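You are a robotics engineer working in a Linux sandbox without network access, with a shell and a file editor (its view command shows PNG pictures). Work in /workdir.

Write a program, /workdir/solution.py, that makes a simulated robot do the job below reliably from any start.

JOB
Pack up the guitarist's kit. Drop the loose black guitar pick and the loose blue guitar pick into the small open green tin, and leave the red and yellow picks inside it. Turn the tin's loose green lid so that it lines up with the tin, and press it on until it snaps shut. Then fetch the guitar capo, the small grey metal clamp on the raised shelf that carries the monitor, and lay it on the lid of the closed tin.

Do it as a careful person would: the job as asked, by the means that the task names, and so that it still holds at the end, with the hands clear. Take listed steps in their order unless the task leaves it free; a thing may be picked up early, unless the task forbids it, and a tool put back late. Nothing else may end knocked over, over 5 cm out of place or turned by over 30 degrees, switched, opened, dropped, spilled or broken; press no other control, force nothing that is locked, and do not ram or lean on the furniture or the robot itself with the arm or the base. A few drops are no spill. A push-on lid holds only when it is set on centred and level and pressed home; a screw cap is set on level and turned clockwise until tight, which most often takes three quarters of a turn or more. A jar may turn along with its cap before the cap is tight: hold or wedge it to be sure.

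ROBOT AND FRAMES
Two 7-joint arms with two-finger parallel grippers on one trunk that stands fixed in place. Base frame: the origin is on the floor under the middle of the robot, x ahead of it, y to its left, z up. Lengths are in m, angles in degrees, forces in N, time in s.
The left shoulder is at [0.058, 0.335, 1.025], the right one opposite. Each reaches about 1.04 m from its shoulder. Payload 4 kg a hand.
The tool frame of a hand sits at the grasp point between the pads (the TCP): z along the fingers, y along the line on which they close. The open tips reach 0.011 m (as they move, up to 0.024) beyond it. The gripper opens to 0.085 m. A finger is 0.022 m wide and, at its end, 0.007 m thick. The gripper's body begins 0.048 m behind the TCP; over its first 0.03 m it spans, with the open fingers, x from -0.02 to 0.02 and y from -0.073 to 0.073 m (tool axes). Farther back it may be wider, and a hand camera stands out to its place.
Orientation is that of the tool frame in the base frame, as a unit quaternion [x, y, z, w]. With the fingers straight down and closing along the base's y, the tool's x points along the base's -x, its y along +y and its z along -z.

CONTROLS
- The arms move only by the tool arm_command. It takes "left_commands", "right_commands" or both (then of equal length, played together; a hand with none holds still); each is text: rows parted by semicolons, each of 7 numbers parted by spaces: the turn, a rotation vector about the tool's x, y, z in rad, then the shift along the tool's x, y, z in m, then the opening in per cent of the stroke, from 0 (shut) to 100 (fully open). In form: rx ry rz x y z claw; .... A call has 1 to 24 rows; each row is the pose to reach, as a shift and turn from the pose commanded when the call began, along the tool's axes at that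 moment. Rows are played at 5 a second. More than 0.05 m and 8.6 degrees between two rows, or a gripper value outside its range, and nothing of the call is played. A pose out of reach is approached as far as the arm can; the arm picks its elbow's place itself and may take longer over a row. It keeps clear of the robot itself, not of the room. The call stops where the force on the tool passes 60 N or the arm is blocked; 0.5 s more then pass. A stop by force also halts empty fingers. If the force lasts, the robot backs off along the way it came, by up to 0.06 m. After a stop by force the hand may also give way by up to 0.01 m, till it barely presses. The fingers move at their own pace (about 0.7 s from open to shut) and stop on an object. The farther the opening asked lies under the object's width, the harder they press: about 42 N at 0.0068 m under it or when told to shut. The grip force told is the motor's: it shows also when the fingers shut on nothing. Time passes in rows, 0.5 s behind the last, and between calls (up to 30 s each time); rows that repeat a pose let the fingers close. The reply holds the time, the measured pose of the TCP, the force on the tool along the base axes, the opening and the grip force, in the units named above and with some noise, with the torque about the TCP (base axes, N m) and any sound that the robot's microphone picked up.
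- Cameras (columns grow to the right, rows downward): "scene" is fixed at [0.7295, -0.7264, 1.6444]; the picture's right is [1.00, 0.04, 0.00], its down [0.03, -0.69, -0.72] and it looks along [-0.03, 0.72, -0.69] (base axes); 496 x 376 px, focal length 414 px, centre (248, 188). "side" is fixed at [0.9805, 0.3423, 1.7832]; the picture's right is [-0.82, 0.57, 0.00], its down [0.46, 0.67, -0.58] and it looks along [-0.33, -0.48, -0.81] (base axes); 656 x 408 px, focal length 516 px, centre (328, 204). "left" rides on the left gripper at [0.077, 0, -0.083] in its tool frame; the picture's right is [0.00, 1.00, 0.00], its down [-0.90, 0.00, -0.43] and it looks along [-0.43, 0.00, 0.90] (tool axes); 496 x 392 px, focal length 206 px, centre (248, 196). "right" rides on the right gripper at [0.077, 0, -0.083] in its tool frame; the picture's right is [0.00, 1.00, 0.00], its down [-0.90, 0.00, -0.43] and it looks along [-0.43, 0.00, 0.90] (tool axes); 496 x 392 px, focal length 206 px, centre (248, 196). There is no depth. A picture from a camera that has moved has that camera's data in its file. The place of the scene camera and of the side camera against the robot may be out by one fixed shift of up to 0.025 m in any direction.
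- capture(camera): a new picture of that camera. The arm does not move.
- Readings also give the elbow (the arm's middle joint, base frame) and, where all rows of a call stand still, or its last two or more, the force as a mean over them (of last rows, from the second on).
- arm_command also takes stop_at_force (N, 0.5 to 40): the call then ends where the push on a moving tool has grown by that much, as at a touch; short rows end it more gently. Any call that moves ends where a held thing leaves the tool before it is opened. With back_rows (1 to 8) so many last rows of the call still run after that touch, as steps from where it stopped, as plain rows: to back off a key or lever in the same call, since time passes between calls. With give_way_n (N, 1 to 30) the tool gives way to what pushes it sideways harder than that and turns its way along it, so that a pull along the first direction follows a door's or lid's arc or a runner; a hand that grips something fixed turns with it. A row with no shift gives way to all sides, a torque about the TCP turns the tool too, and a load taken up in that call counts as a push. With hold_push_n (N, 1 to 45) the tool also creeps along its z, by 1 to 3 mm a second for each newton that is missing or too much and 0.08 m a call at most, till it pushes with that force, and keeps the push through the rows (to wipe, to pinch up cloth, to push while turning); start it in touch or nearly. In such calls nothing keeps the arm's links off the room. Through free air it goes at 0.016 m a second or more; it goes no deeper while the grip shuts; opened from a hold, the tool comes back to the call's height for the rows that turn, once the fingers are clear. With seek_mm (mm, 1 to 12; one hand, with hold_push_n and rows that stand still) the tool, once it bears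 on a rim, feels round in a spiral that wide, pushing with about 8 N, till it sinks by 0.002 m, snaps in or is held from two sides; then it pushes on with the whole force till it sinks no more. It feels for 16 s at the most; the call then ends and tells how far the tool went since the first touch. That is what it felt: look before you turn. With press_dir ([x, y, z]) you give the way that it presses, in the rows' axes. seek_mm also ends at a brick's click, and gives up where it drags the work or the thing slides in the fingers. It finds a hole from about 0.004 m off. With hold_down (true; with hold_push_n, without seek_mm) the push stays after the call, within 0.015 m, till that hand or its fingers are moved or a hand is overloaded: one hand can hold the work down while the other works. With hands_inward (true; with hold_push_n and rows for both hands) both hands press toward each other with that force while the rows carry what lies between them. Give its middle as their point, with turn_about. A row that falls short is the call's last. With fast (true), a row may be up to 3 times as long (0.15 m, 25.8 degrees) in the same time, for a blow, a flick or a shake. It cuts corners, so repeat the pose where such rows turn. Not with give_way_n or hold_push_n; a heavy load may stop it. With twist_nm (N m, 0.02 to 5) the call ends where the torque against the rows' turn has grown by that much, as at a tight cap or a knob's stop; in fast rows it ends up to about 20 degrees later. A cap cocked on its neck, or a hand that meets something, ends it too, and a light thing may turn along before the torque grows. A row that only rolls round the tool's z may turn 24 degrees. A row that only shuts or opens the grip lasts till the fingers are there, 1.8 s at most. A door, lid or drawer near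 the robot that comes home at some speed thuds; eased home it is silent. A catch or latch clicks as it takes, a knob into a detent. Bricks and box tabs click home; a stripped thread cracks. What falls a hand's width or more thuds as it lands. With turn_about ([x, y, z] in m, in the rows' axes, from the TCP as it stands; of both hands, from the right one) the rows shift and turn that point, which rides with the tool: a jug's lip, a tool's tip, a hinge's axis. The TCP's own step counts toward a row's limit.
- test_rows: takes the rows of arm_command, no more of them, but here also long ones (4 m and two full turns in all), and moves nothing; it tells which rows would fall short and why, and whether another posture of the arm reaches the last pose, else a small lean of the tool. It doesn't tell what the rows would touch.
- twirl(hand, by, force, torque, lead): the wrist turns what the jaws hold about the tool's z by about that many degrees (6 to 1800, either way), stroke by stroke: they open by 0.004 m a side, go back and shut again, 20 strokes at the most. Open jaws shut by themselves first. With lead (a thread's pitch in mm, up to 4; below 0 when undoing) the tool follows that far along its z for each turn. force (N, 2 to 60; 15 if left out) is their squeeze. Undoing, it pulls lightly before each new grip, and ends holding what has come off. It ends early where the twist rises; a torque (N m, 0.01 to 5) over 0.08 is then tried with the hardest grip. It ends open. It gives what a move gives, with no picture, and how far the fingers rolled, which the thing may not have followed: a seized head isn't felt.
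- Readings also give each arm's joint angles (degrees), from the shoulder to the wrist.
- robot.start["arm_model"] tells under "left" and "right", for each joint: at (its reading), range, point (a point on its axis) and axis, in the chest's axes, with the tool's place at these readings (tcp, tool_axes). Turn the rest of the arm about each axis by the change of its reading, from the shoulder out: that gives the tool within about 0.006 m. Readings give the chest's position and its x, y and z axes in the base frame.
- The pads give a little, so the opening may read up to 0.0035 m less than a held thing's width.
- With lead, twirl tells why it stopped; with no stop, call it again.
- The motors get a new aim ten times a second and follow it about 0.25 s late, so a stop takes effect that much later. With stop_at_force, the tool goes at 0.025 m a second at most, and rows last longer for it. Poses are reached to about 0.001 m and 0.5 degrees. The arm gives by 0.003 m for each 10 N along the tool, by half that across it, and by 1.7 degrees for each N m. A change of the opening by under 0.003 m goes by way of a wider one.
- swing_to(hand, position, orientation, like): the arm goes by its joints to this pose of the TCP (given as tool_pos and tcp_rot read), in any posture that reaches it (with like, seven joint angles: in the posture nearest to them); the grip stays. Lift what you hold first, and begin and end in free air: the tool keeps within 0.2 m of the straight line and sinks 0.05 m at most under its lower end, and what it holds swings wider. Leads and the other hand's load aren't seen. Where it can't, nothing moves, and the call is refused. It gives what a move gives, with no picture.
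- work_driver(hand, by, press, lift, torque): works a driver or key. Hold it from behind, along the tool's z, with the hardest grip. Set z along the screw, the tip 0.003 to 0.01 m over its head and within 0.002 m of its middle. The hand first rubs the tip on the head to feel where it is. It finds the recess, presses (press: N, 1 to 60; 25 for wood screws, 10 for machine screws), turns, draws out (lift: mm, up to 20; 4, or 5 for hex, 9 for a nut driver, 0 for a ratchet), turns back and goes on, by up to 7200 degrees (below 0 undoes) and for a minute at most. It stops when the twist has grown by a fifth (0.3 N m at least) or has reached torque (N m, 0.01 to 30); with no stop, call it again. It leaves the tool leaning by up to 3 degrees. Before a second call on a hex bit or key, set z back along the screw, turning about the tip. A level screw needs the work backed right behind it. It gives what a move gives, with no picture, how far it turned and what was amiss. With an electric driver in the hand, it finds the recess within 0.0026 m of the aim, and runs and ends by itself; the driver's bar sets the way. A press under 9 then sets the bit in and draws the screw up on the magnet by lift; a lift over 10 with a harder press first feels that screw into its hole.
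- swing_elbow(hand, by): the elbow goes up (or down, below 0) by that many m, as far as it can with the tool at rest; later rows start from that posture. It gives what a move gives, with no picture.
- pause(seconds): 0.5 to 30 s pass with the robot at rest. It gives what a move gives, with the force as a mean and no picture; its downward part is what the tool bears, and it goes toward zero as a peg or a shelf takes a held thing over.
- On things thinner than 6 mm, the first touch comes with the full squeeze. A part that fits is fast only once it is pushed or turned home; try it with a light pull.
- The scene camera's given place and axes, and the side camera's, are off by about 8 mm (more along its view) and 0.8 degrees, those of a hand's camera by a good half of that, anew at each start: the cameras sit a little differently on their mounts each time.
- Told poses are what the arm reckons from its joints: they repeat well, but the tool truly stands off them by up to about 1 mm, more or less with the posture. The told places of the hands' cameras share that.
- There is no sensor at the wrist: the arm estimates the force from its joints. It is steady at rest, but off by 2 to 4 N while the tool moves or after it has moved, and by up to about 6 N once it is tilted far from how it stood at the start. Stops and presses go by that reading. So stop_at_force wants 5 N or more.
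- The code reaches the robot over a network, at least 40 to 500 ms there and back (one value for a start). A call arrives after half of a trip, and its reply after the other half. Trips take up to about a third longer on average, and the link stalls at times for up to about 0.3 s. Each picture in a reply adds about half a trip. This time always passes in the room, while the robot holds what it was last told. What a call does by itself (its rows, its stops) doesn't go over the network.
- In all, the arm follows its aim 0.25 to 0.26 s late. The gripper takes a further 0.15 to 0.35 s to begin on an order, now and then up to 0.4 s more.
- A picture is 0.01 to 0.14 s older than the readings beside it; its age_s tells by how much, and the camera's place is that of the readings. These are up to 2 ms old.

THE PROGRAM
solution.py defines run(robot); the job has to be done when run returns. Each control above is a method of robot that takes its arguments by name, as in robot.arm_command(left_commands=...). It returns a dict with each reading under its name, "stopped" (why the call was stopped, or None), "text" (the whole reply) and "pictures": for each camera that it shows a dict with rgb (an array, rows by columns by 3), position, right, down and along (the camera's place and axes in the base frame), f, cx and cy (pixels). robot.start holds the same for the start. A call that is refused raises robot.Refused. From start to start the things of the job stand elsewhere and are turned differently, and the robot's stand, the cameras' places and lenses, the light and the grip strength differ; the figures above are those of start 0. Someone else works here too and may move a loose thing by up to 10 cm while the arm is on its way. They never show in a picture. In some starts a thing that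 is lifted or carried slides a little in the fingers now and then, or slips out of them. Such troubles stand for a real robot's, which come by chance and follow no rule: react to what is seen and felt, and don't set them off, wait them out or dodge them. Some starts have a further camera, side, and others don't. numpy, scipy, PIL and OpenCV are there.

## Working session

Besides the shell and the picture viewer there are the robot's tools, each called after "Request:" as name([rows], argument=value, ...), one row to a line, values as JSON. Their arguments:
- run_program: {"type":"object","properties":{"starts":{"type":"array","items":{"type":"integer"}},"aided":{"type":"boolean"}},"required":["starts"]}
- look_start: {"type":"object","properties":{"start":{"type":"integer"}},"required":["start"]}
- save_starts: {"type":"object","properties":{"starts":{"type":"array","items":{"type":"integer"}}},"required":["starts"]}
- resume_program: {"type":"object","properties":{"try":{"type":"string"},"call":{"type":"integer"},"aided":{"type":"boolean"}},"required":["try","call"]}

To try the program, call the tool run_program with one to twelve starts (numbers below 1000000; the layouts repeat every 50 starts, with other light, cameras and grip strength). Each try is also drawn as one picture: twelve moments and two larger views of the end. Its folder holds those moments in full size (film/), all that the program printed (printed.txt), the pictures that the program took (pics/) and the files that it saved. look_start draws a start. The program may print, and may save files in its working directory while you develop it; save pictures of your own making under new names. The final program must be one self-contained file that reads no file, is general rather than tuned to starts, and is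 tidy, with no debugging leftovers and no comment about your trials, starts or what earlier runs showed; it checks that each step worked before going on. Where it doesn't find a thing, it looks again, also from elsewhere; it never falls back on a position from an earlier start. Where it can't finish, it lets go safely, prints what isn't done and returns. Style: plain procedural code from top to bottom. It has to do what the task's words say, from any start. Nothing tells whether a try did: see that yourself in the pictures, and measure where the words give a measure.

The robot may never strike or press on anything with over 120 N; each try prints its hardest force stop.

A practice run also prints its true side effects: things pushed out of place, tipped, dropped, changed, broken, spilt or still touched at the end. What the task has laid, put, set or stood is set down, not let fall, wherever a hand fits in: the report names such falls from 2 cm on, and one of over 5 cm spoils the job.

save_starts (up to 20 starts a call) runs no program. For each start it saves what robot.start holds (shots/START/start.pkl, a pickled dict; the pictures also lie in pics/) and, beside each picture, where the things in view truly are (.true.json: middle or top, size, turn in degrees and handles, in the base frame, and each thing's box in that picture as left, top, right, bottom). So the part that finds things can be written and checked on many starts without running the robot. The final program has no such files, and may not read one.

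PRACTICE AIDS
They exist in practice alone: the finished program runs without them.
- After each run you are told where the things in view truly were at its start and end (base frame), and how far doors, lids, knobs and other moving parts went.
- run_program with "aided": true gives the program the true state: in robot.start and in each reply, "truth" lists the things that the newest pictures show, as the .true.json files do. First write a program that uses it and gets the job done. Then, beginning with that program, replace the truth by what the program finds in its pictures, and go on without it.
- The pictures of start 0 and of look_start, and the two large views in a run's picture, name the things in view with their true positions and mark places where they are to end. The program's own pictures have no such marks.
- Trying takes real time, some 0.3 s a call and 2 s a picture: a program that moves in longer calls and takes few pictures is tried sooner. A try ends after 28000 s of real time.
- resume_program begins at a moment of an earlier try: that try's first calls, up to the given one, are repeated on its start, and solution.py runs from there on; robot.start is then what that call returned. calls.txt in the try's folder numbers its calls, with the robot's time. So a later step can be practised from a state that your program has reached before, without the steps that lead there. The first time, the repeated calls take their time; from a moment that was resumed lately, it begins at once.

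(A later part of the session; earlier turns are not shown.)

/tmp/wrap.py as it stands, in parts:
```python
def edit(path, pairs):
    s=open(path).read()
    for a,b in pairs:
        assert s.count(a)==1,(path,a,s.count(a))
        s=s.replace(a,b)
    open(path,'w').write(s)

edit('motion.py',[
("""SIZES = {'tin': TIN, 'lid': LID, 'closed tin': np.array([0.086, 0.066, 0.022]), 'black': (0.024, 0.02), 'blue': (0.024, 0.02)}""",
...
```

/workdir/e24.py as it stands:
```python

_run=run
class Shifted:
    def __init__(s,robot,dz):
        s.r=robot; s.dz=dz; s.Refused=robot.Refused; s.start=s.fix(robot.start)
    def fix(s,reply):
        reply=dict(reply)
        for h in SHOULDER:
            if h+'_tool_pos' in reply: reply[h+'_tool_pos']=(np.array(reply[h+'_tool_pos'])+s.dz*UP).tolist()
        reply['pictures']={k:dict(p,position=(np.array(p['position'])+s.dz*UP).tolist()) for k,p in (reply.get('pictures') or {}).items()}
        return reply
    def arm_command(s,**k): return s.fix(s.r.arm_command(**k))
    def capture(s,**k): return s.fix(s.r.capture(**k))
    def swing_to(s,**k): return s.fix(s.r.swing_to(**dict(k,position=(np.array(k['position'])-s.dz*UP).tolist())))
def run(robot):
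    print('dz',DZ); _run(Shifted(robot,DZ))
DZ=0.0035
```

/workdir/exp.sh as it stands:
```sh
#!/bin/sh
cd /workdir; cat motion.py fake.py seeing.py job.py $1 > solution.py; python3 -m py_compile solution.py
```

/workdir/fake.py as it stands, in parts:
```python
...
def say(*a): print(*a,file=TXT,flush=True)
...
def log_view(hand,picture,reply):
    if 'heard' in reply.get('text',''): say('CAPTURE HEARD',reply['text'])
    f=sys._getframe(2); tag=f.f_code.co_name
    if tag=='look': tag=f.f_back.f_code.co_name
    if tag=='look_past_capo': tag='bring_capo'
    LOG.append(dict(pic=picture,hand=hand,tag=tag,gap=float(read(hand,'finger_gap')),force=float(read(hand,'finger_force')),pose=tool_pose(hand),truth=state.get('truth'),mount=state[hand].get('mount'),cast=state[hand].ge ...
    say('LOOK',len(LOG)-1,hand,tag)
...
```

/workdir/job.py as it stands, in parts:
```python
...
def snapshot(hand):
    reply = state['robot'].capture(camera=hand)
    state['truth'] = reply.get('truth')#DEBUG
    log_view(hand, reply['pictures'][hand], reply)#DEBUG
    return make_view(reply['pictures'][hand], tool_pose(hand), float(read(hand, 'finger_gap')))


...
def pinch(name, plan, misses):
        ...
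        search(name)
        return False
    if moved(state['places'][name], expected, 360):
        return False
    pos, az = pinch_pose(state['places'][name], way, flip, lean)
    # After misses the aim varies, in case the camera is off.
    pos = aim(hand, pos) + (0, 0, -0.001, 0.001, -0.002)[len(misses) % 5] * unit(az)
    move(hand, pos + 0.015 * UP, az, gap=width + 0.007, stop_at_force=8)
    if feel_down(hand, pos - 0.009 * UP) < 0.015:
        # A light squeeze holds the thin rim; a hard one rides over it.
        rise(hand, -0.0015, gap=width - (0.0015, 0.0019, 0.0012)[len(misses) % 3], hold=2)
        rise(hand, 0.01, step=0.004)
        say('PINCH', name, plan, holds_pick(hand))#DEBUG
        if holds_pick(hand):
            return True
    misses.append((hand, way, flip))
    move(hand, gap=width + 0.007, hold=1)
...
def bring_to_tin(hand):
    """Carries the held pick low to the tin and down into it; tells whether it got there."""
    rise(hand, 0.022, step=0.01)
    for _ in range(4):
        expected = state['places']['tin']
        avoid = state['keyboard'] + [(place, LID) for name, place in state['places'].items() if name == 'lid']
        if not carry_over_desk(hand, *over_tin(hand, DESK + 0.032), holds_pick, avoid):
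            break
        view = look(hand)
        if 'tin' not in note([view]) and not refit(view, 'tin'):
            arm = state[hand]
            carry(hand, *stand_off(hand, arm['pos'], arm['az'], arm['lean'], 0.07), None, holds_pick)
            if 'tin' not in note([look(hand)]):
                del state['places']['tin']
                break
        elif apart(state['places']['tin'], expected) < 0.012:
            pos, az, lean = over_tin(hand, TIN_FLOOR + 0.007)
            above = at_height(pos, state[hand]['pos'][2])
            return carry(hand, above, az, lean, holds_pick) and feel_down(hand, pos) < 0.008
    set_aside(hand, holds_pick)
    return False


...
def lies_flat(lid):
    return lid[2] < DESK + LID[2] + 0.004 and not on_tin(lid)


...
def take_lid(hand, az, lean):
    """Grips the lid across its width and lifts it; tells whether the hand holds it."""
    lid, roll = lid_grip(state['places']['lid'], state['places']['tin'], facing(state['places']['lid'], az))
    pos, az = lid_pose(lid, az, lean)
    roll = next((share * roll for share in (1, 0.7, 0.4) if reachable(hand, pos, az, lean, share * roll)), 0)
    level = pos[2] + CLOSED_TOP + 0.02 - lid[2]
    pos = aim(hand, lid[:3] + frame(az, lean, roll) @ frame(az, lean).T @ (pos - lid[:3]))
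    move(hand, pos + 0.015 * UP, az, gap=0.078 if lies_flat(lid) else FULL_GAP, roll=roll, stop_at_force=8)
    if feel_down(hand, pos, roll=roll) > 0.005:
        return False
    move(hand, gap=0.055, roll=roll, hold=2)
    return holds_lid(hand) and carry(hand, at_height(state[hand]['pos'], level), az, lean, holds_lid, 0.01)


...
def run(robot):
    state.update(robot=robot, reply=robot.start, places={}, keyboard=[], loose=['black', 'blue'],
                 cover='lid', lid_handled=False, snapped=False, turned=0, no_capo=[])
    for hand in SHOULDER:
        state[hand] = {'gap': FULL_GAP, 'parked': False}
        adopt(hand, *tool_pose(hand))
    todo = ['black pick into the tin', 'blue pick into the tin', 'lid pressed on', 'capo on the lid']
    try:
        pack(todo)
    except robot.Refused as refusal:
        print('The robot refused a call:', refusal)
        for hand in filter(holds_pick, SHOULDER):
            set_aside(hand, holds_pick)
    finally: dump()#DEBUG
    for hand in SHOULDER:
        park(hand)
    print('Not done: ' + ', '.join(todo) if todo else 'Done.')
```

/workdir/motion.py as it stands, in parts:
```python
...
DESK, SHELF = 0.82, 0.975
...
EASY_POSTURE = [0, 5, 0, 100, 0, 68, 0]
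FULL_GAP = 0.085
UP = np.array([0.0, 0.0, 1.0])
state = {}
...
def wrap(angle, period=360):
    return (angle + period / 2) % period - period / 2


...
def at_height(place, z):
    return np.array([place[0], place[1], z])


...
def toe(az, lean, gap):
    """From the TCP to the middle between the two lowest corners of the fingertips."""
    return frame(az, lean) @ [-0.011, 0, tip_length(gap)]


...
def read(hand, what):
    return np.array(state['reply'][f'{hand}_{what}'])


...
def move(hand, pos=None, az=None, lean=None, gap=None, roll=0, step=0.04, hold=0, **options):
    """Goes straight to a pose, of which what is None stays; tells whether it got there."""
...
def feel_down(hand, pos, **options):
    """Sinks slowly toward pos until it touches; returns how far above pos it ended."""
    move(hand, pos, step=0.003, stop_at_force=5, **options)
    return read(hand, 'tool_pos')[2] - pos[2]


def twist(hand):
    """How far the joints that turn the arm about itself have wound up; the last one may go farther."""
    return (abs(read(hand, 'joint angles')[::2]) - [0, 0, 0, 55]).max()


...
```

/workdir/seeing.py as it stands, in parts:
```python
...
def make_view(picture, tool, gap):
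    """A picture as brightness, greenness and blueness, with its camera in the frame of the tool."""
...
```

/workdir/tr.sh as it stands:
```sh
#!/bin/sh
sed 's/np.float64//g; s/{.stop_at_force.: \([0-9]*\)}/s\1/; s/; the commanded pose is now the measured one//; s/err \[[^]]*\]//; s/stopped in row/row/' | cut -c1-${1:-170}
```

Request:
run_program(starts=[121,124,106,84], aided=true)

```text
start 121: the program ran to its end; ended at 127 s after 69 calls; force stops 0; side effects: none; picture: runs/076_start121/film.png
truly, at the start (base frame, m): guitar pick middle [0.813, -0.043, 0.821], turned -146.0 degrees; pick tin middle [0.734, 0.078, 0.83], turned -112.0 degrees; guitar pick middle [0.888, 0.33, 0.821], turned 3.0 degrees; guitar capo middle [0.988, -0.308, 0.987], turned -93.0 degrees; tin lid middle [0.63, 0.2, 0.824], turned -90.0 degrees
truly, at the end (base frame, m): guitar pick middle [0.813, -0.043, 0.821], turned -146.0 degrees; pick tin middle [0.734, 0.078, 0.83], turned -112.0 degrees; guitar pick middle [0.888, 0.33, 0.821], turned 3.0 degrees; guitar capo middle [0.988, -0.308, 0.987], turned -93.0 degrees; tin lid middle [0.63, 0.2, 0.824], turned -90.0 degrees; guitar pick middle [0.718, 0.083, 0.825], turned -22.0 degrees; guitar pick middle [0.751, 0.069, 0.825], turned -22.0 degrees; round cover cap middle [0.913, 0.223, 0.821], turned -90.0 degrees; threshold knob middle [0.939, 0.159, 0.876], turned to 150.0 degrees (shut 0.0, open 270.0); treble knob middle [0.939, 0.188, 0.847], turned to 175.0 degrees (shut 0.0, open 270.0); bass knob middle [0.939, 0.217, 0.876], turned to 135.0 degrees (shut 0.0, open 270.0); ratio knob middle [0.939, 0.13, 0.847], turned to 170.0 degrees (shut 0.0, open 270.0); low cut knob middle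 [0.939, 0.246, 0.847], turned to 68.0 degrees (shut 0.0, open 270.0); attack knob middle [0.939, 0.101, 0.876], turned to 175.0 degrees (shut 0.0, open 270.0); input load knob middle [0.939, 0.275, 0.876], turned to 190.0 degrees (shut 0.0, open 270.0); release knob middle [0.939, 0.072, 0.847], turned to 110.0 degrees (shut 0.0, open 270.0)
truly, parts that move: keypad zero key slides from 0 (shut) to 2 (open) mm: -0 at the start, -0 to -0 on the way, -0 at the end; second ctrl key slides from 0 (shut) to 2 (open) mm: -0 at the start, -0 to -0 on the way, -0 at the end; pop filter turns from 0 (shut) to -60 (open) degrees: -0 at the start, -0 to -0 on the way, -0 at the end; second fn key slides from 0 (shut) to 2 (open) mm: -0 at the start, -0 to -0 on the way, -0 at the end; keypad enter key slides from 0 (shut) to 2 (open) mm: -0 at the start, -0 to -0 on the way, -0 at the end; menu key slides from 0 (shut) to 2 (open) mm: -0 at the start, -0 to -0 on the way, -0 at the end; second shift key slides from 0 (shut) to 2 (open) mm: -0 at the start, -0 to -0 on the way, -0 at the end; second alt key slides from 0 (shut) to 2 (open) mm: -0 at the start, -0 to -0 on the way, -0 at the end
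left [2.3, 2.1, 2.1, 3.1, 2.8, 3.3, 3.2]
right [None, -0.0, 0.2, -0.1, -0.2, None, None]

start 124: the program ran to its end; ended at 105 s after 67 calls; force stops 0; side effects: none; picture: runs/076_start124/film.png
truly, at the start (base frame, m): guitar pick middle [0.836, -0.016, 0.821], turned -77.0 degrees; pick tin middle [0.697, -0.025, 0.83], turned 172.0 degrees; guitar pick middle [0.788, 0.178, 0.821], turned -103.0 degrees; guitar capo middle [0.988, -0.358, 0.987], turned -93.0 degrees; tin lid middle [0.63, 0.15, 0.824], turned -90.0 degrees
truly, at the end (base frame, m): guitar pick middle [0.836, -0.016, 0.821], turned -77.0 degrees; pick tin middle [0.699, -0.026, 0.83], turned 172.0 degrees; guitar pick middle [0.788, 0.178, 0.821], turned -103.0 degrees; guitar capo middle [0.988, -0.358, 0.987], turned -93.0 degrees; tin lid middle [0.63, 0.15, 0.824], turned -90.0 degrees; round cover cap middle [0.913, 0.164, 0.821], turned -90.0 degrees; guitar pick middle [0.7, -0.009, 0.825], turned -98.0 degrees; bass knob middle [0.939, 0.167, 0.876], turned to 135.0 degrees (shut 0.0, open 270.0); low cut knob middle [0.939, 0.196, 0.847], turned to 68.0 degrees (shut 0.0, open 270.0); input load knob middle [0.939, 0.225, 0.876], turned to 190.0 degrees (shut 0.0, open 270.0); treble knob middle [0.939, 0.138, 0.847], turned to 175.0 degrees (shut 0.0, open 270.0); test tone button middle [0.946, 0.176, 0.921], slid to -0.0 (shut 0.0, open 0.002); threshold knob middle [0.939, 0.109, 0.876], turned to 150.0 degrees (shut 0.0, open 270.0); phantom power button middle [0.946, 0.198, 0.921], slid to -0.0 (shut 0.0, open 0.002); speaker mute button middle [0.946, 0.154, 0.921], slid to -0.0 (shut 0.0, open 0.002); input two button middle [0.946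, 0.188, 0.939], slid to -0.0 (shut 0.0, open 0.002)
truly, parts that move: back arrow key slides from 0 (shut) to 2 (open) mm: -0 at the start, -0 to -0 on the way, -0 at the end; second ctrl key slides from 0 (shut) to 2 (open) mm: -0 at the start, -0 to -0 on the way, -0 at the end; down arrow key slides from 0 (shut) to 2 (open) mm: -0 at the start, -0 to -0 on the way, -0 at the end; forward arrow key slides from 0 (shut) to 2 (open) mm: -0 at the start, -0 to -0 on the way, -0 at the end; second fn key slides from 0 (shut) to 2 (open) mm: -0 at the start, -0 to -0 on the way, -0 at the end; menu key slides from 0 (shut) to 2 (open) mm: -0 at the start, -0 to -0 on the way, -0 at the end; keypad zero key slides from 0 (shut) to 2 (open) mm: -0 at the start, -0 to -0 on the way, -0 at the end; second alt key slides from 0 (shut) to 2 (open) mm: -0 at the start, -0 to -0 on the way, -0 at the end
left [8.2, 1.2, 1.1, 16.3, 1.1, 0.9, 1.5]
right [None, 0.1, -0.1, 16.1, 0.0, None, None]

start 106: the program ran to its end; ended at 117 s after 69 calls; force stops 0; side effects: none; picture: runs/076_start106/film.png
truly, at the start (base frame, m): guitar pick middle [0.646, -0.012, 0.821], turned -169.0 degrees; pick tin middle [0.684, 0.073, 0.83], turned -24.0 degrees; guitar pick middle [0.756, 0.315, 0.821], turned -25.0 degrees; guitar capo middle [0.988, -0.308, 0.987], turned -93.0 degrees; tin lid middle [0.63, 0.2, 0.824], turned -90.0 degrees
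truly, at the end (base frame, m): guitar pick middle [0.646, -0.012, 0.821], turned -169.0 degrees; pick tin middle [0.685, 0.075, 0.83], turned -24.0 degrees; guitar pick middle [0.756, 0.315, 0.821], turned -25.0 degrees; guitar capo middle [0.988, -0.308, 0.987], turned -93.0 degrees; tin lid middle [0.63, 0.2, 0.824], turned -90.0 degrees; guitar pick middle [0.695, 0.092, 0.825], turned 66.0 degrees; guitar pick middle [0.68, 0.059, 0.825], turned 66.0 degrees; round cover cap middle [0.913, 0.105, 0.821], turned -90.0 degrees; threshold knob middle [0.939, 0.159, 0.876], turned to 150.0 degrees (shut 0.0, open 270.0); treble knob middle [0.939, 0.188, 0.847], turned to 175.0 degrees (shut 0.0, open 270.0); bass knob middle [0.939, 0.217, 0.876], turned to 135.0 degrees (shut 0.0, open 270.0); ratio knob middle [0.939, 0.13, 0.847], turned to 170.0 degrees (shut 0.0, open 270.0); low cut knob middle [0.939, 0.246, 0.847], turned to 68.0 degrees (shut 0.0, open 270.0); attack knob middle [0.939, 0.101, 0.876], turned to 175.0 degrees (shut 0.0, open 270.0); input load knob middle [0.939, 0.275, 0.876], turned to 190.0 degrees (shut 0.0, open 270.0); release knob middle [0.939, 0.072, 0.847], turned to 110.0 degrees (shut 0.0, open 270.0)
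truly, parts that move: keypad zero key slides from 0 (shut) to 2 (open) mm: -0 at the start, -0 to -0 on the way, -0 at the end; second ctrl key slides from 0 (shut) to 2 (open) mm: -0 at the start, -0 to -0 on the way, -0 at the end; pop filter turns from 0 (shut) to -60 (open) degrees: -0 at the start, -0 to -0 on the way, -0 at the end; second fn key slides from 0 (shut) to 2 (open) mm: -0 at the start, -0 to -0 on the way, -0 at the end; keypad enter key slides from 0 (shut) to 2 (open) mm: -0 at the start, -0 to -0 on the way, -0 at the end; menu key slides from 0 (shut) to 2 (open) mm: -0 at the start, -0 to -0 on the way, -0 at the end; second shift key slides from 0 (shut) to 2 (open) mm: -0 at the start, -0 to -0 on the way, -0 at the end; second alt key slides from 0 (shut) to 2 (open) mm: -0 at the start, -0 to -0 on the way, -0 at the end
left [0.5, 0.3, 0.6, 8.1, 0.5, 0.2, 0.2]
right [None, 1.4, 1.4, 9.7, 1.7, None, None]

start 84: the program ran to its end; ended at 126 s after 69 calls; force stops 0; side effects: none; picture: runs/076_start84/film.png
truly, at the start (base frame, m): guitar pick middle [0.771, 0.065, 0.821], turned -106.0 degrees; pick tin middle [0.768, 0.001, 0.83], turned -170.0 degrees; guitar pick middle [0.813, 0.296, 0.821], turned 80.0 degrees; guitar capo middle [0.988, -0.308, 0.987], turned -93.0 degrees; tin lid middle [0.63, 0.2, 0.824], turned -90.0 degrees
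truly, at the end (base frame, m): guitar pick middle [0.771, 0.065, 0.821], turned -106.0 degrees; pick tin middle [0.768, 0.001, 0.83], turned -170.0 degrees; guitar pick middle [0.813, 0.296, 0.821], turned 80.0 degrees; guitar capo middle [0.988, -0.308, 0.987], turned -93.0 degrees; tin lid middle [0.63, 0.2, 0.824], turned -90.0 degrees; guitar pick middle [0.763, 0.017, 0.825], turned -80.0 degrees; round cover cap middle [0.913, 0.221, 0.821], turned -90.0 degrees; threshold knob middle [0.939, 0.159, 0.876], turned to 150.0 degrees (shut 0.0, open 270.0); treble knob middle [0.939, 0.188, 0.847], turned to 175.0 degrees (shut 0.0, open 270.0); bass knob middle [0.939, 0.217, 0.876], turned to 135.0 degrees (shut 0.0, open 270.0); ratio knob middle [0.939, 0.13, 0.847], turned to 170.0 degrees (shut 0.0, open 270.0); guitar pick middle [0.769, -0.018, 0.825], turned -80.0 degrees; low cut knob middle [0.939, 0.246, 0.847], turned to 68.0 degrees (shut 0.0, open 270.0); attack knob middle [0.939, 0.101, 0.876], turned to 175.0 degrees (shut 0.0, open 270.0); input load knob middle [0.939, 0.275, 0.876], turned to 190.0 degrees (shut 0.0, open 270.0); release knob middle [0.939, 0.072, 0.847], turned to 110.0 degrees (shut 0.0, open 270.0)
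truly, parts that move: keypad zero key slides from 0 (shut) to 2 (open) mm: -0 at the start, -0 to -0 on the way, -0 at the end; back arrow key slides from 0 (shut) to 2 (open) mm: -0 at the start, -0 to -0 on the way, -0 at the end; second ctrl key slides from 0 (shut) to 2 (open) mm: -0 at the start, -0 to -0 on the way, -0 at the end; pop filter turns from 0 (shut) to -60 (open) degrees: -0 at the start, -0 to -0 on the way, -0 at the end; second fn key slides from 0 (shut) to 2 (open) mm: -0 at the start, -0 to -0 on the way, -0 at the end; keypad enter key slides from 0 (shut) to 2 (open) mm: -0 at the start, -0 to -0 on the way, -0 at the end; menu key slides from 0 (shut) to 2 (open) mm: -0 at the start, -0 to -0 on the way, -0 at the end; second shift key slides from 0 (shut) to 2 (open) mm: -0 at the start, -0 to -0 on the way, -0 at the end
left [0.3, 0.1, -0.1, -0.2, 0.0, 0.0, 0.0]
right [None, -1.2, -0.9, -1.4, -2.0, None, None]
```

```bash
cd /workdir && grep -n "tool_pos'\|tool_pose(" motion.py seeing.py job.py fake.py | cut -c1-170
```

```text
motion.py:197:def tool_pose(hand):
motion.py:198:    return read(hand, 'tool_pos'), Rotation.from_quat(read(hand, 'tcp_rot')).as_matrix()
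motion.py:219:        pos, axes = tool_pose(hand)
motion.py:245:    return pos + at_height(state[hand]['pos'] - read(hand, 'tool_pos'), 0)
motion.py:262:    return read(hand, 'tool_pos')[2] - pos[2]
motion.py:278:            adopt(hand, *tool_pose(hand))
job.py:8:    return make_view(reply['pictures'][hand], tool_pose(hand), float(read(hand, 'finger_gap')))
job.py:226:        for view in itertools.chain([look(hand)], lookouts(read(hand, 'tool_pos'))):
job.py:360:    guess = [*(read(hand, 'tool_pos') - lid_pose(np.array([0, 0, 0, az]), az, lean)[0]), az]
job.py:454:    adopt(hand, *tool_pose(hand))
job.py:626:    held = [*(read(hand, 'tool_pos') - capo_pose(np.array([0, 0, 0, heading]), flip, state[hand]['lean'])[0]), heading]
job.py:703:            capo = search_capo(read(hand, 'tool_pos'))
job.py:707:            capo = search_capo(read(hand, 'tool_pos'))
job.py:736:        adopt(hand, *tool_pose(hand))
fake.py:10:    say('  %s t=%.0f'%(hand[0],r['time']),goal[:3],'%.0f %.0f'%tuple(goal[3:]),'err',((read(hand,'tool_pos')-goal[:3])*1000).round(1),'F',r[hand+'_force'],'g',
fake.py:16:    LOG.append(dict(pic=picture,hand=hand,tag=tag,gap=float(read(hand,'finger_gap')),force=float(read(hand,'finger_force')),pose=tool_pose(hand),truth=state.ge
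```

```bash
cd /workdir && sed -i "s/read(hand, 'tool_pos')/tcp(hand)/g" motion.py job.py && sed -i "s/read(hand,'tool_pos')/tcp(hand)/" fake.py && python3 - <<'E'
exec(open('/tmp/wrap.py').read().split("edit('motion.py'")[0])
edit('motion.py',[
('''def tool_pose(hand):
''','''def tcp(hand):
    return read(hand, 'tool_pos') - state[hand]['too_high'] * UP


def tool_pose(hand):
'''),
('''def twist(hand):
''','''def touch_desk(hand, pos):
    """Feels for the desk, due at pos, and corrects the height that the arm reckons; tells whether the way was free."""
    arm = state[hand]
    error = feel_down(hand, pos - 0.009 * UP) - 0.009
    if abs(arm['too_high'] + error) > 0.0055:
        return error < 0
    arm.update(too_high=arm['too_high'] + error, pos=arm['pos'] - error * UP)
    say('HEIGHT', hand, round(arm['too_high'] * 1000, 1))#DEBUG
    return True


def twist(hand):
'''),
('''    arm = state[hand]
    with contextlib.suppress(state['robot'].Refused):
        state['reply'] = state['robot'].swing_to(hand=hand, position=arm['pos'].tolist(), like=EASY_POSTURE,
''','''    arm = state[hand]
    position = arm['pos'] + arm['too_high'] * UP
    with contextlib.suppress(state['robot'].Refused):
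        state['reply'] = state['robot'].swing_to(hand=hand, position=position.tolist(), like=EASY_POSTURE,
'''),
])
edit('job.py',[
('''    log_view(hand, reply['pictures'][hand], reply)#DEBUG
    return make_view(reply['pictures'][hand], tool_pose''','''    picture = reply['pictures'][hand]
    picture['position'] = picture['position'] - state[hand]['too_high'] * UP
    log_view(hand, picture, reply)#DEBUG
    return make_view(picture, tool_pose'''),
("if feel_down(hand, pos - 0.009 * UP) < 0.015:","if touch_desk(hand, pos):"),
('''    move(hand, pos + 0.015 * UP, az, gap=0.078 if lies_flat(lid) else FULL_GAP, roll=roll, stop_at_force=8)
''','''    move(hand, pos + 0.015 * UP, az, gap=0.078 if lies_flat(lid) else FULL_GAP, roll=roll, stop_at_force=8)
    if lies_flat(lid) and not touch_desk(hand, at_height(pos, DESK - toe(az, lean, 0.078)[2])):
        return False
'''),
("state[hand] = {'gap': FULL_GAP, 'parked': False}","state[hand] = {'gap': FULL_GAP, 'parked': False, 'too_high': 0.0}"),
])
E
grep -n "lies_flat" job.py; ./exp.sh e24.py
```

```text
330:def lies_flat(lid):
336:    if lies_flat(lid) or apart(lid, tin) < 0.03:
352:    move(hand, pos + 0.015 * UP, az, gap=0.078 if lies_flat(lid) else FULL_GAP, roll=roll, stop_at_force=8)
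353:    if lies_flat(lid) and not touch_desk(hand, at_height(pos, DESK - toe(az, lean, 0.078)[2])):
463:    flat = lies_flat(state['places']['lid'])
473:    if lies_flat(lid) and clearance(*lid_pose(lid, lid_az, lean), lean, 0.078, [(tin, TIN)]) < 0.001:
```

Request:
run_program(starts=[138,139,156,161], aided=true)

```text
start 138: the program ran to its end; ended at 273 s after 128 calls; force stops 0; side effects: none; picture: runs/077_start138/film.png
truly, at the start (base frame, m): guitar pick middle [0.646, -0.024, 0.821], turned 84.0 degrees; pick tin middle [0.809, -0.03, 0.83], turned -176.0 degrees; guitar pick middle [0.869, 0.281, 0.821], turned 162.0 degrees; guitar capo middle [0.988, -0.308, 0.987], turned -93.0 degrees; tin lid middle [0.63, 0.2, 0.824], turned -90.0 degrees
truly, at the end (base frame, m): guitar pick middle [0.8, -0.034, 0.826], turned 38.0 degrees; pick tin middle [0.796, -0.031, 0.83], turned -162.0 degrees; guitar pick middle [0.792, -0.033, 0.826], turned 173.0 degrees; guitar capo middle [0.796, -0.029, 0.852], turned -69.0 degrees; tin lid middle [0.796, -0.031, 0.838], turned -162.0 degrees; gel wrist rest middle [0.596, -0.609, 0.828]; pop filter middle [0.378, -0.865, 1.02], turned to -0.0 degrees (shut 0.0, open -60.0); menu key middle [0.71, -0.332, 0.827], slid to -0.0 (shut 0.0, open 0.002); second shift key middle [0.728, -0.364, 0.827], slid to -0.0 (shut 0.0, open 0.002); second alt key middle [0.71, -0.309, 0.827], slid to -0.0 (shut 0.0, open 0.002); instant print middle [0.825, 0.472, 0.981], turned -86.0 degrees; enter key middle [0.747, -0.369, 0.827], slid to -0.0 (shut 0.0, open 0.002)
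truly, parts that move: keypad zero key slides from 0 (shut) to 2 (open) mm: -0 at the start, -0 to -0 on the way, -0 at the end; keypad dot key slides from 0 (shut) to 2 (open) mm: -0 at the start, -0 to -0 on the way, -0 at the end; second ctrl key slides from 0 (shut) to 2 (open) mm: -0 at the start, -0 to -0 on the way, -0 at the end; pop filter turns from 0 (shut) to -60 (open) degrees: -0 at the start, -0 to -0 on the way, -0 at the end; keypad enter key slides from 0 (shut) to 2 (open) mm: -0 at the start, -0 to -0 on the way, -0 at the end; keypad one key slides from 0 (shut) to 2 (open) mm: -0 at the start, -0 to -0 on the way, -0 at the end; keypad two key slides from 0 (shut) to 2 (open) mm: -0 at the start, -0 to -0 on the way, -0 at the end; menu key slides from 0 (shut) to 2 (open) mm: -0 at the start, -0 to -0 on the way, -0 at the end
dz 0.0035
Done.

start 139: the program ran to its end; ended at 263 s after 123 calls; force stops 0; side effects: none; picture: runs/077_start139/film.png
truly, at the start (base frame, m): guitar pick middle [0.67, 0.067, 0.821], turned -158.0 degrees; pick tin middle [0.569, 0.003, 0.83], turned -33.0 degrees; guitar pick middle [0.873, 0.112, 0.821], turned 80.0 degrees; guitar capo middle [0.988, -0.308, 0.987], turned -93.0 degrees; tin lid middle [0.63, 0.2, 0.824], turned -90.0 degrees; guitar pick middle [0.561, -0.012, 0.825], turned 57.0 degrees; guitar pick middle [0.581, 0.018, 0.825], turned 57.0 degrees
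truly, at the end (base frame, m): guitar pick middle [0.58, 0.003, 0.826], turned -146.0 degrees; pick tin middle [0.578, 0.002, 0.83], turned -33.0 degrees; guitar pick middle [0.584, 0.001, 0.826], turned 83.0 degrees; guitar capo middle [0.578, 0.005, 0.852], turned -69.0 degrees; tin lid middle [0.578, 0.002, 0.838], turned -33.0 degrees; gel wrist rest middle [0.596, -0.61, 0.828]; pop filter middle [0.378, -0.865, 1.02], turned to -0.0 degrees (shut 0.0, open -60.0); keypad zero key middle [0.71, -0.472, 0.827], slid to -0.0 (shut 0.0, open 0.002); forward arrow key middle [0.71, -0.44, 0.827], slid to -0.0 (shut 0.0, open 0.002); down arrow key middle [0.71, -0.421, 0.827], slid to -0.0 (shut 0.0, open 0.002); back arrow key middle [0.71, -0.403, 0.827], slid to -0.0 (shut 0.0, open 0.002); second ctrl key middle [0.71, -0.376, 0.827], slid to -0.0 (shut 0.0, open 0.002); keypad enter key middle [0.719, -0.517, 0.827], slid to -0.0 (shut 0.0, open 0.002); second fn key middle [0.71, -0.353, 0.827], slid to -0.0 (shut 0.0, open 0.002); up arrow key middle [0.728, -0.421, 0.827], slid to -0.0 (shut 0.0, open 0.002); menu key middle [0.71, -0.332, 0.827], slid to -0.0 (shut 0.0, open 0.002)
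truly, parts that move: forward arrow key slides from 0 (shut) to 2 (open) mm: -0 at the start, -0 to -0 on the way, -0 at the end; keypad zero key slides from 0 (shut) to 2 (open) mm: -0 at the start, -0 to -0 on the way, -0 at the end; down arrow key slides from 0 (shut) to 2 (open) mm: -0 at the start, -0 to -0 on the way, -0 at the end; back arrow key slides from 0 (shut) to 2 (open) mm: -0 at the start, -0 to -0 on the way, -0 at the end; second ctrl key slides from 0 (shut) to 2 (open) mm: -0 at the start, -0 to -0 on the way, -0 at the end; pop filter turns from 0 (shut) to -60 (open) degrees: -0 at the start, -0 to -0 on the way, -0 at the end; second fn key slides from 0 (shut) to 2 (open) mm: -0 at the start, -0 to -0 on the way, -0 at the end; keypad enter key slides from 0 (shut) to 2 (open) mm: -0 at the start, -0 to -0 on the way, -0 at the end
dz 0.0035
Done.

start 156: the program ran to its end; ended at 210 s after 104 calls; force stops 0; side effects: none; picture: runs/077_start156/film.png
truly, at the start (base frame, m): guitar pick middle [0.646, -0.012, 0.821], turned -169.0 degrees; pick tin middle [0.684, 0.073, 0.83], turned -24.0 degrees; guitar pick middle [0.756, 0.315, 0.821], turned -25.0 degrees; guitar capo middle [0.988, -0.308, 0.987], turned -93.0 degrees; tin lid middle [0.63, 0.2, 0.824], turned -90.0 degrees
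truly, at the end (base frame, m): guitar pick middle [0.693, 0.073, 0.826], turned -147.0 degrees; pick tin middle [0.692, 0.072, 0.83], turned -25.0 degrees; guitar pick middle [0.691, 0.073, 0.827], turned -22.0 degrees; guitar capo middle [0.694, 0.073, 0.852], turned -70.0 degrees; tin lid middle [0.692, 0.072, 0.838], turned -25.0 degrees; gel wrist rest middle [0.596, -0.61, 0.828]; pop filter middle [0.378, -0.865, 1.02], turned to -0.0 degrees (shut 0.0, open -60.0); back arrow key middle [0.71, -0.403, 0.827], slid to -0.0 (shut 0.0, open 0.002); second ctrl key middle [0.71, -0.376, 0.827], slid to -0.0 (shut 0.0, open 0.002); second fn key middle [0.71, -0.353, 0.827], slid to -0.0 (shut 0.0, open 0.002); menu key middle [0.71, -0.332, 0.827], slid to -0.0 (shut 0.0, open 0.002); second shift key middle [0.728, -0.364, 0.827], slid to -0.0 (shut 0.0, open 0.002); second alt key middle [0.71, -0.309, 0.827], slid to -0.0 (shut 0.0, open 0.002); instant print middle [0.825, 0.472, 0.981], turned -86.0 degrees; slash key middle [0.728, -0.33, 0.827], slid to -0.0 (shut 0.0, open 0.002)
truly, parts that move: keypad zero key slides from 0 (shut) to 2 (open) mm: -0 at the start, -0 to -0 on the way, -0 at the end; back arrow key slides from 0 (shut) to 2 (open) mm: -0 at the start, -0 to -0 on the way, -0 at the end; keypad dot key slides from 0 (shut) to 2 (open) mm: -0 at the start, -0 to -0 on the way, -0 at the end; second ctrl key slides from 0 (shut) to 2 (open) mm: -0 at the start, -0 to -0 on the way, -0 at the end; second fn key slides from 0 (shut) to 2 (open) mm: -0 at the start, -0 to -0 on the way, -0 at the end; pop filter turns from 0 (shut) to -60 (open) degrees: -0 at the start, -0 to -0 on the way, -0 at the end; keypad enter key slides from 0 (shut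) to 2 (open) mm: -0 at the start, -0 to -0 on the way, -0 at the end; menu key slides from 0 (shut) to 2 (open) mm: -0 at the start, -0 to -0 on the way, -0 at the end
dz 0.0035
Done.

start 161: the program ran to its end; ended at 286 s after 145 calls; force stops 0; side effects: none; picture: runs/077_start161/film.png
truly, at the start (base frame, m): guitar pick middle [0.813, -0.052, 0.821], turned 179.0 degrees; pick tin middle [0.709, 0.066, 0.83], turned -5.0 degrees; guitar pick middle [0.609, 0.137, 0.821], turned 23.0 degrees; guitar capo middle [0.988, -0.308, 0.987], turned -93.0 degrees; tin lid middle [0.63, 0.2, 0.824], turned -90.0 degrees
truly, at the end (base frame, m): guitar pick middle [0.718, 0.063, 0.826], turned -150.0 degrees; pick tin middle [0.718, 0.061, 0.83], turned -6.0 degrees; guitar pick middle [0.718, 0.062, 0.827], turned 33.0 degrees; guitar capo middle [0.718, 0.067, 0.853], turned -69.0 degrees; tin lid middle [0.718, 0.061, 0.839], turned 174.0 degrees; gel wrist rest middle [0.596, -0.61, 0.828]; keypad zero key middle [0.71, -0.472, 0.827], slid to -0.0 (shut 0.0, open 0.002); pop filter middle [0.378, -0.865, 1.02], turned to -0.0 degrees (shut 0.0, open -60.0); second ctrl key middle [0.71, -0.376, 0.827], slid to -0.0 (shut 0.0, open 0.002); keypad enter key middle [0.719, -0.517, 0.827], slid to -0.0 (shut 0.0, open 0.002); second fn key middle [0.71, -0.353, 0.827], slid to -0.0 (shut 0.0, open 0.002); menu key middle [0.71, -0.332, 0.827], slid to -0.0 (shut 0.0, open 0.002); second shift key middle [0.728, -0.364, 0.827], slid to -0.0 (shut 0.0, open 0.002); second alt key middle [0.71, -0.309, 0.827], slid to -0.0 (shut 0.0, open 0.002); instant print middle [0.825, 0.472, 0.981], turned -86.0 degrees; slash key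 middle [0.728, -0.33, 0.827], slid to -0.0 (shut 0.0, open 0.002)
truly, parts that move: keypad zero key slides from 0 (shut) to 2 (open) mm: -0 at the start, -0 to -0 on the way, -0 at the end; down arrow key slides from 0 (shut) to 2 (open) mm: -0 at the start, -0 to -0 on the way, -0 at the end; back arrow key slides from 0 (shut) to 2 (open) mm: -0 at the start, -0 to -0 on the way, -0 at the end; second ctrl key slides from 0 (shut) to 2 (open) mm: -0 at the start, -0 to -0 on the way, -0 at the end; second fn key slides from 0 (shut) to 2 (open) mm: -0 at the start, -0 to -0 on the way, -0 at the end; pop filter turns from 0 (shut) to -60 (open) degrees: -0 at the start, -0 to -0 on the way, -0 at the end; keypad enter key slides from 0 (shut) to 2 (open) mm: -0 at the start, -0 to -0 on the way, -0 at the end; up arrow key slides from 0 (shut) to 2 (open) mm: -0 at the start, -0 to -0 on the way, -0 at the end
dz 0.0035
Done.
```

```bash
cd /workdir && ./sm.py '077*'; for f in runs/077*/trace.txt; do grep HEIGHT $f | tr '\n' ' ' | sed 's/HEIGHT //g'; echo; done; awk '/^LID/,/SEARCH capo/' runs/077_start139/trace.txt | ./tr.sh | cut -c1-150 | sed -n 8,22p; sed -i 's/^DZ=.*/DZ=-0.0035/' e24.py; ./exp.sh e24.py
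```

```text
077_start138 t=273 looks 25 pbla+ c- pblu+ c+ L0 N L S:lid L snap+ S:capo C laid+ | Done.
077_start139 t=258 looks 24 pbla+ c+ pblu+ c- pblu+ c+ L snap+ S:capo C laid+ | Done.
077_start156 t=210 looks 20 pbla+ c+ pblu+ c+ L snap+ S:capo C laid+ | Done.
077_start161 t=283 looks 29 pbla+ c+ pblu- pblu+ c- pblu+ c- pblu+ c+ L snap+ S:capo C C laid+ | Done.
right 3.4 left 4.0 left 4.2 left 4.1 
right 4.7 left 3.1 left 3.0 left 3.8 
right 3.5 left 1.6 left 3.9 
right 3.8 right 3.7 right 3.7 right 3.6 right 3.8 left 3.9 
  l t=166 [0.6274 0.2042 0.8749] 0 12  F [-0.7, -0.3, -0.1] g 0.0851 0.1    J [33, 41, 32, 87, -25, 47, 5]
LOOK 17 left inspect
   saw lid [ 0.63    0.1997  0.828  -0.3125] off [-0.  -0.3] z 1.0 turn -0.3 tilt 0
  l t=169 [0.6287 0.1996 0.8549] -0 12  F [0.0, -0.7, 1.0] g 0.0781 0.1   s8 J [32, 42, 30, 88, -25, 44, 6]
  l t=172 [0.6287 0.1996 0.8261] -0 12  F [-0.1, -0.7, 0.2] g 0.0781 0.3 TOUCH  s5 J [32, 44, 30, 89, -28, 42, 8]
HEIGHT left 3.8
  l t=173 [0.6287 0.1996 0.8399] -0 12  F [0.2, -1.6, -0.2] g 0.0781 0.0   s5 J [32, 44, 30, 89, -27, 42, 8]
  l t=176 [0.6287 0.1996 0.8399] -0 12  F [0.1, -2.6, -0.8] g 0.0661 29.9    J [32, 44, 30, 89, -27, 42, 8]
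  l t=177 [0.6287 0.1996 0.8739] -0 12  F [0.1, -1.1, -1.0] g 0.0661 30.0    J [33, 41, 32, 87, -25, 47, 6]
  l t=181 [ 0.564  -0.0994  0.8739] 68 12  F [-0.3, -1.0, -0.4] g 0.0661 29.9    J [58, 66, 51, 36, -33, 91, -99]
LOOK 18 left bring_lid
   saw lid [ 0.5644 -0.0988  0.8563 67.9375] off [0.4 0.2] z -2.7 turn -0.1 tilt 2
  l t=184 [ 0.5636 -0.001   0.8756] 56 12  F [0.1, 0.1, 0.6] g 0.0661 29.9    J [61, 56, 51, 66, -30, 73, -74]
  l t=188 [0.5768 0.0017 0.8614] 57 12  F [-0.2, -1.0, 0.4] g 0.0661 29.8   s9 J [59, 58, 50, 64, -30, 72, -74]
  l t=190 [0.5768 0.0017 0.8576] 57 12  F [-0.4, -0.2, 1.1] g 0.0661 30.1 TOUCH  s5 J [60, 58, 51, 64, -31, 72, -73]
```

Request:
run_program(starts=[164,167,168,171], aided=true)

```text
start 164: the program ran to its end; ended at 181 s after 102 calls; force stops 0; side effects: none; picture: runs/078_start164/film.png
truly, at the start (base frame, m): guitar pick middle [0.512, -0.032, 0.821], turned 21.0 degrees; pick tin middle [0.597, 0.014, 0.83], turned 23.0 degrees; guitar pick middle [0.693, 0.04, 0.821], turned -131.0 degrees; guitar capo middle [0.988, -0.308, 0.987], turned -93.0 degrees; tin lid middle [0.63, 0.2, 0.824], turned -90.0 degrees; guitar pick middle [0.591, 0.032, 0.825], turned 113.0 degrees; guitar pick middle [0.605, -0.001, 0.825], turned 113.0 degrees
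truly, at the end (base frame, m): guitar pick middle [0.605, 0.011, 0.826], turned 34.0 degrees; pick tin middle [0.607, 0.011, 0.83], turned 23.0 degrees; guitar pick middle [0.605, 0.011, 0.827], turned -146.0 degrees; guitar capo middle [0.608, 0.017, 0.853], turned -59.0 degrees; tin lid middle [0.607, 0.011, 0.839], turned -157.0 degrees; gel wrist rest middle [0.596, -0.61, 0.828]; pop filter middle [0.378, -0.865, 1.02], turned to -0.0 degrees (shut 0.0, open -60.0); keypad zero key middle [0.71, -0.472, 0.827], slid to -0.0 (shut 0.0, open 0.002); forward arrow key middle [0.71, -0.44, 0.827], slid to -0.0 (shut 0.0, open 0.002); down arrow key middle [0.71, -0.421, 0.827], slid to -0.0 (shut 0.0, open 0.002); back arrow key middle [0.71, -0.403, 0.827], slid to -0.0 (shut 0.0, open 0.002); second ctrl key middle [0.71, -0.376, 0.827], slid to -0.0 (shut 0.0, open 0.002); keypad enter key middle [0.719, -0.517, 0.827], slid to -0.0 (shut 0.0, open 0.002); second fn key middle [0.71, -0.353, 0.827], slid to -0.0 (shut 0.0, open 0.002); keypad one key middle [0.728, -0.462, 0.827], slid to -0.0 (shut 0.0, open 0.002); keypad two key middle [0.728, -0.481, 0.827], slid to -0.0 (shut 0.0, open 0.002)
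truly, parts that move: forward arrow key slides from 0 (shut) to 2 (open) mm: -0 at the start, -0 to -0 on the way, -0 at the end; keypad zero key slides from 0 (shut) to 2 (open) mm: -0 at the start, -0 to -0 on the way, -0 at the end; down arrow key slides from 0 (shut) to 2 (open) mm: -0 at the start, -0 to -0 on the way, -0 at the end; back arrow key slides from 0 (shut) to 2 (open) mm: -0 at the start, -0 to -0 on the way, -0 at the end; keypad dot key slides from 0 (shut) to 2 (open) mm: -0 at the start, -0 to -0 on the way, -0 at the end; second ctrl key slides from 0 (shut) to 2 (open) mm: -0 at the start, -0 to -0 on the way, -0 at the end; pop filter turns from 0 (shut) to -60 (open) degrees: -0 at the start, -0 to -0 on the way, -0 at the end; second fn key slides from 0 (shut) to 2 (open) mm: -0 at the start, -0 to -0 on the way, -0 at the end
dz -0.0035
Done.

start 167: the program ran to its end; ended at 213 s after 114 calls; force stops 0; side effects: none; picture: runs/078_start167/film.png
truly, at the start (base frame, m): guitar pick middle [0.675, 0.014, 0.821], turned 49.0 degrees; pick tin middle [0.753, -0.007, 0.83], turned 15.0 degrees; guitar pick middle [0.552, -0.002, 0.821], turned -177.0 degrees; guitar capo middle [0.988, -0.358, 0.987], turned -93.0 degrees; tin lid middle [0.63, 0.15, 0.824], turned -90.0 degrees
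truly, at the end (base frame, m): guitar pick middle [0.757, -0.009, 0.826], turned 28.0 degrees; pick tin middle [0.759, -0.009, 0.83], turned 15.0 degrees; guitar pick middle [0.758, -0.008, 0.827], turned -155.0 degrees; guitar capo middle [0.761, -0.006, 0.852], turned -70.0 degrees; tin lid middle [0.759, -0.009, 0.838], turned -165.0 degrees; gel wrist rest middle [0.596, -0.66, 0.828]; second ctrl key middle [0.71, -0.426, 0.827], slid to -0.0 (shut 0.0, open 0.002); second fn key middle [0.71, -0.403, 0.827], slid to -0.0 (shut 0.0, open 0.002); keypad zero key middle [0.71, -0.522, 0.827], slid to -0.0 (shut 0.0, open 0.002); menu key middle [0.71, -0.382, 0.827], slid to -0.0 (shut 0.0, open 0.002); second alt key middle [0.71, -0.359, 0.827], slid to -0.0 (shut 0.0, open 0.002); second shift key middle [0.728, -0.414, 0.827], slid to -0.0 (shut 0.0, open 0.002); slash key middle [0.728, -0.38, 0.827], slid to -0.0 (shut 0.0, open 0.002); dot key middle [0.728, -0.361, 0.827], slid to -0.0 (shut 0.0, open 0.002); instant print middle [0.825, 0.422, 0.981], turned -86.0 degrees; comma key middle [0.728, -0.343, 0.827], slid to -0.0 (shut 0.0, open 0.002)
truly, parts that move: second ctrl key slides from 0 (shut) to 2 (open) mm: -0 at the start, -0 to -0 on the way, -0 at the end; second fn key slides from 0 (shut) to 2 (open) mm: -0 at the start, -0 to -0 on the way, -0 at the end; menu key slides from 0 (shut) to 2 (open) mm: -0 at the start, -0 to -0 on the way, -0 at the end; keypad zero key slides from 0 (shut) to 2 (open) mm: -0 at the start, -0 to -0 on the way, -0 at the end; second alt key slides from 0 (shut) to 2 (open) mm: -0 at the start, -0 to -0 on the way, -0 at the end; keypad dot key slides from 0 (shut) to 2 (open) mm: -0 at the start, -0 to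 -0 on the way, -0 at the end; second shift key slides from 0 (shut) to 2 (open) mm: -0 at the start, -0 to -0 on the way, -0 at the end; slash key slides from 0 (shut) to 2 (open) mm: -0 at the start, -0 to -0 on the way, -0 at the end
dz -0.0035
Done.

start 168: the program ran to its end; ended at 221 s after 120 calls; force stops 0; side effects: none; picture: runs/078_start168/film.png
truly, at the start (base frame, m): guitar pick middle [0.526, 0.045, 0.821], turned -107.0 degrees; pick tin middle [0.734, 0.073, 0.83], turned 38.0 degrees; guitar pick middle [0.686, 0.304, 0.821], turned -17.0 degrees; guitar capo middle [0.988, -0.308, 0.987], turned -93.0 degrees; tin lid middle [0.63, 0.2, 0.824], turned -90.0 degrees
truly, at the end (base frame, m): guitar pick middle [0.74, 0.073, 0.826], turned -146.0 degrees; pick tin middle [0.742, 0.073, 0.83], turned 40.0 degrees; guitar pick middle [0.741, 0.072, 0.827], turned -20.0 degrees; guitar capo middle [0.742, 0.08, 0.853], turned -49.0 degrees; tin lid middle [0.742, 0.073, 0.839], turned -141.0 degrees; gel wrist rest middle [0.596, -0.61, 0.828]; pop filter middle [0.378, -0.865, 1.02], turned to -0.0 degrees (shut 0.0, open -60.0); keypad zero key middle [0.71, -0.472, 0.827], slid to -0.0 (shut 0.0, open 0.002); second ctrl key middle [0.71, -0.376, 0.827], slid to -0.0 (shut 0.0, open 0.002); keypad enter key middle [0.719, -0.517, 0.827], slid to -0.0 (shut 0.0, open 0.002); second shift key middle [0.728, -0.364, 0.827], slid to -0.0 (shut 0.0, open 0.002); instant print middle [0.825, 0.472, 0.981], turned -86.0 degrees
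truly, parts that move: keypad zero key slides from 0 (shut) to 2 (open) mm: -0 at the start, -0 to -0 on the way, -0 at the end; keypad dot key slides from 0 (shut) to 2 (open) mm: -0 at the start, -0 to -0 on the way, -0 at the end; second ctrl key slides from 0 (shut) to 2 (open) mm: -0 at the start, -0 to -0 on the way, -0 at the end; pop filter turns from 0 (shut) to -60 (open) degrees: -0 at the start, -0 to -0 on the way, -0 at the end; keypad enter key slides from 0 (shut) to 2 (open) mm: -0 at the start, -0 to -0 on the way, -0 at the end; menu key slides from 0 (shut) to 2 (open) mm: -0 at the start, -0 to -0 on the way, -0 at the end; keypad two key slides from 0 (shut) to 2 (open) mm: -0 at the start, -0 to -0 on the way, -0 at the end; keypad three key slides from 0 (shut) to 2 (open) mm: -0 at the start, -0 to -0 on the way, -0 at the end
dz -0.0035
Done.

start 171: the program ran to its end; ended at 193 s after 94 calls; force stops 0; side effects: none; picture: runs/078_start171/film.png
truly, at the start (base frame, m): guitar pick middle [0.813, -0.043, 0.821], turned -146.0 degrees; pick tin middle [0.734, 0.078, 0.83], turned -112.0 degrees; guitar pick middle [0.888, 0.33, 0.821], turned 3.0 degrees; guitar capo middle [0.988, -0.308, 0.987], turned -93.0 degrees; tin lid middle [0.63, 0.2, 0.824], turned -90.0 degrees
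truly, at the end (base frame, m): guitar pick middle [0.738, 0.081, 0.826], turned -147.0 degrees; pick tin middle [0.739, 0.081, 0.83], turned -112.0 degrees; guitar pick middle [0.738, 0.08, 0.827], turned -20.0 degrees; guitar capo middle [0.742, 0.087, 0.853], turned -49.0 degrees; tin lid middle [0.74, 0.081, 0.839], turned -112.0 degrees; gel wrist rest middle [0.596, -0.61, 0.828]; pop filter middle [0.378, -0.865, 1.02], turned to -0.0 degrees (shut 0.0, open -60.0); second shift key middle [0.728, -0.364, 0.827], slid to -0.0 (shut 0.0, open 0.002); instant print middle [0.825, 0.472, 0.981], turned -86.0 degrees; enter key middle [0.746, -0.369, 0.827], slid to -0.0 (shut 0.0, open 0.002)
truly, parts that move: forward arrow key slides from 0 (shut) to 2 (open) mm: -0 at the start, -0 to -0 on the way, -0 at the end; keypad zero key slides from 0 (shut) to 2 (open) mm: -0 at the start, -0 to -0 on the way, -0 at the end; second ctrl key slides from 0 (shut) to 2 (open) mm: -0 at the start, -0 to -0 on the way, -0 at the end; pop filter turns from 0 (shut) to -60 (open) degrees: -0 at the start, -0 to -0 on the way, -0 at the end; keypad enter key slides from 0 (shut) to 2 (open) mm: -0 at the start, -0 to -0 on the way, -0 at the end; menu key slides from 0 (shut) to 2 (open) mm: -0 at the start, -0 to -0 on the way, -0 at the end; second shift key slides from 0 (shut) to 2 (open) mm: -0 at the start, -0 to -0 on the way, -0 at the end; second alt key slides from 0 (shut) to 2 (open) mm: -0 at the start, -0 to -0 on the way, -0 at the end
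dz -0.0035
Done.
```

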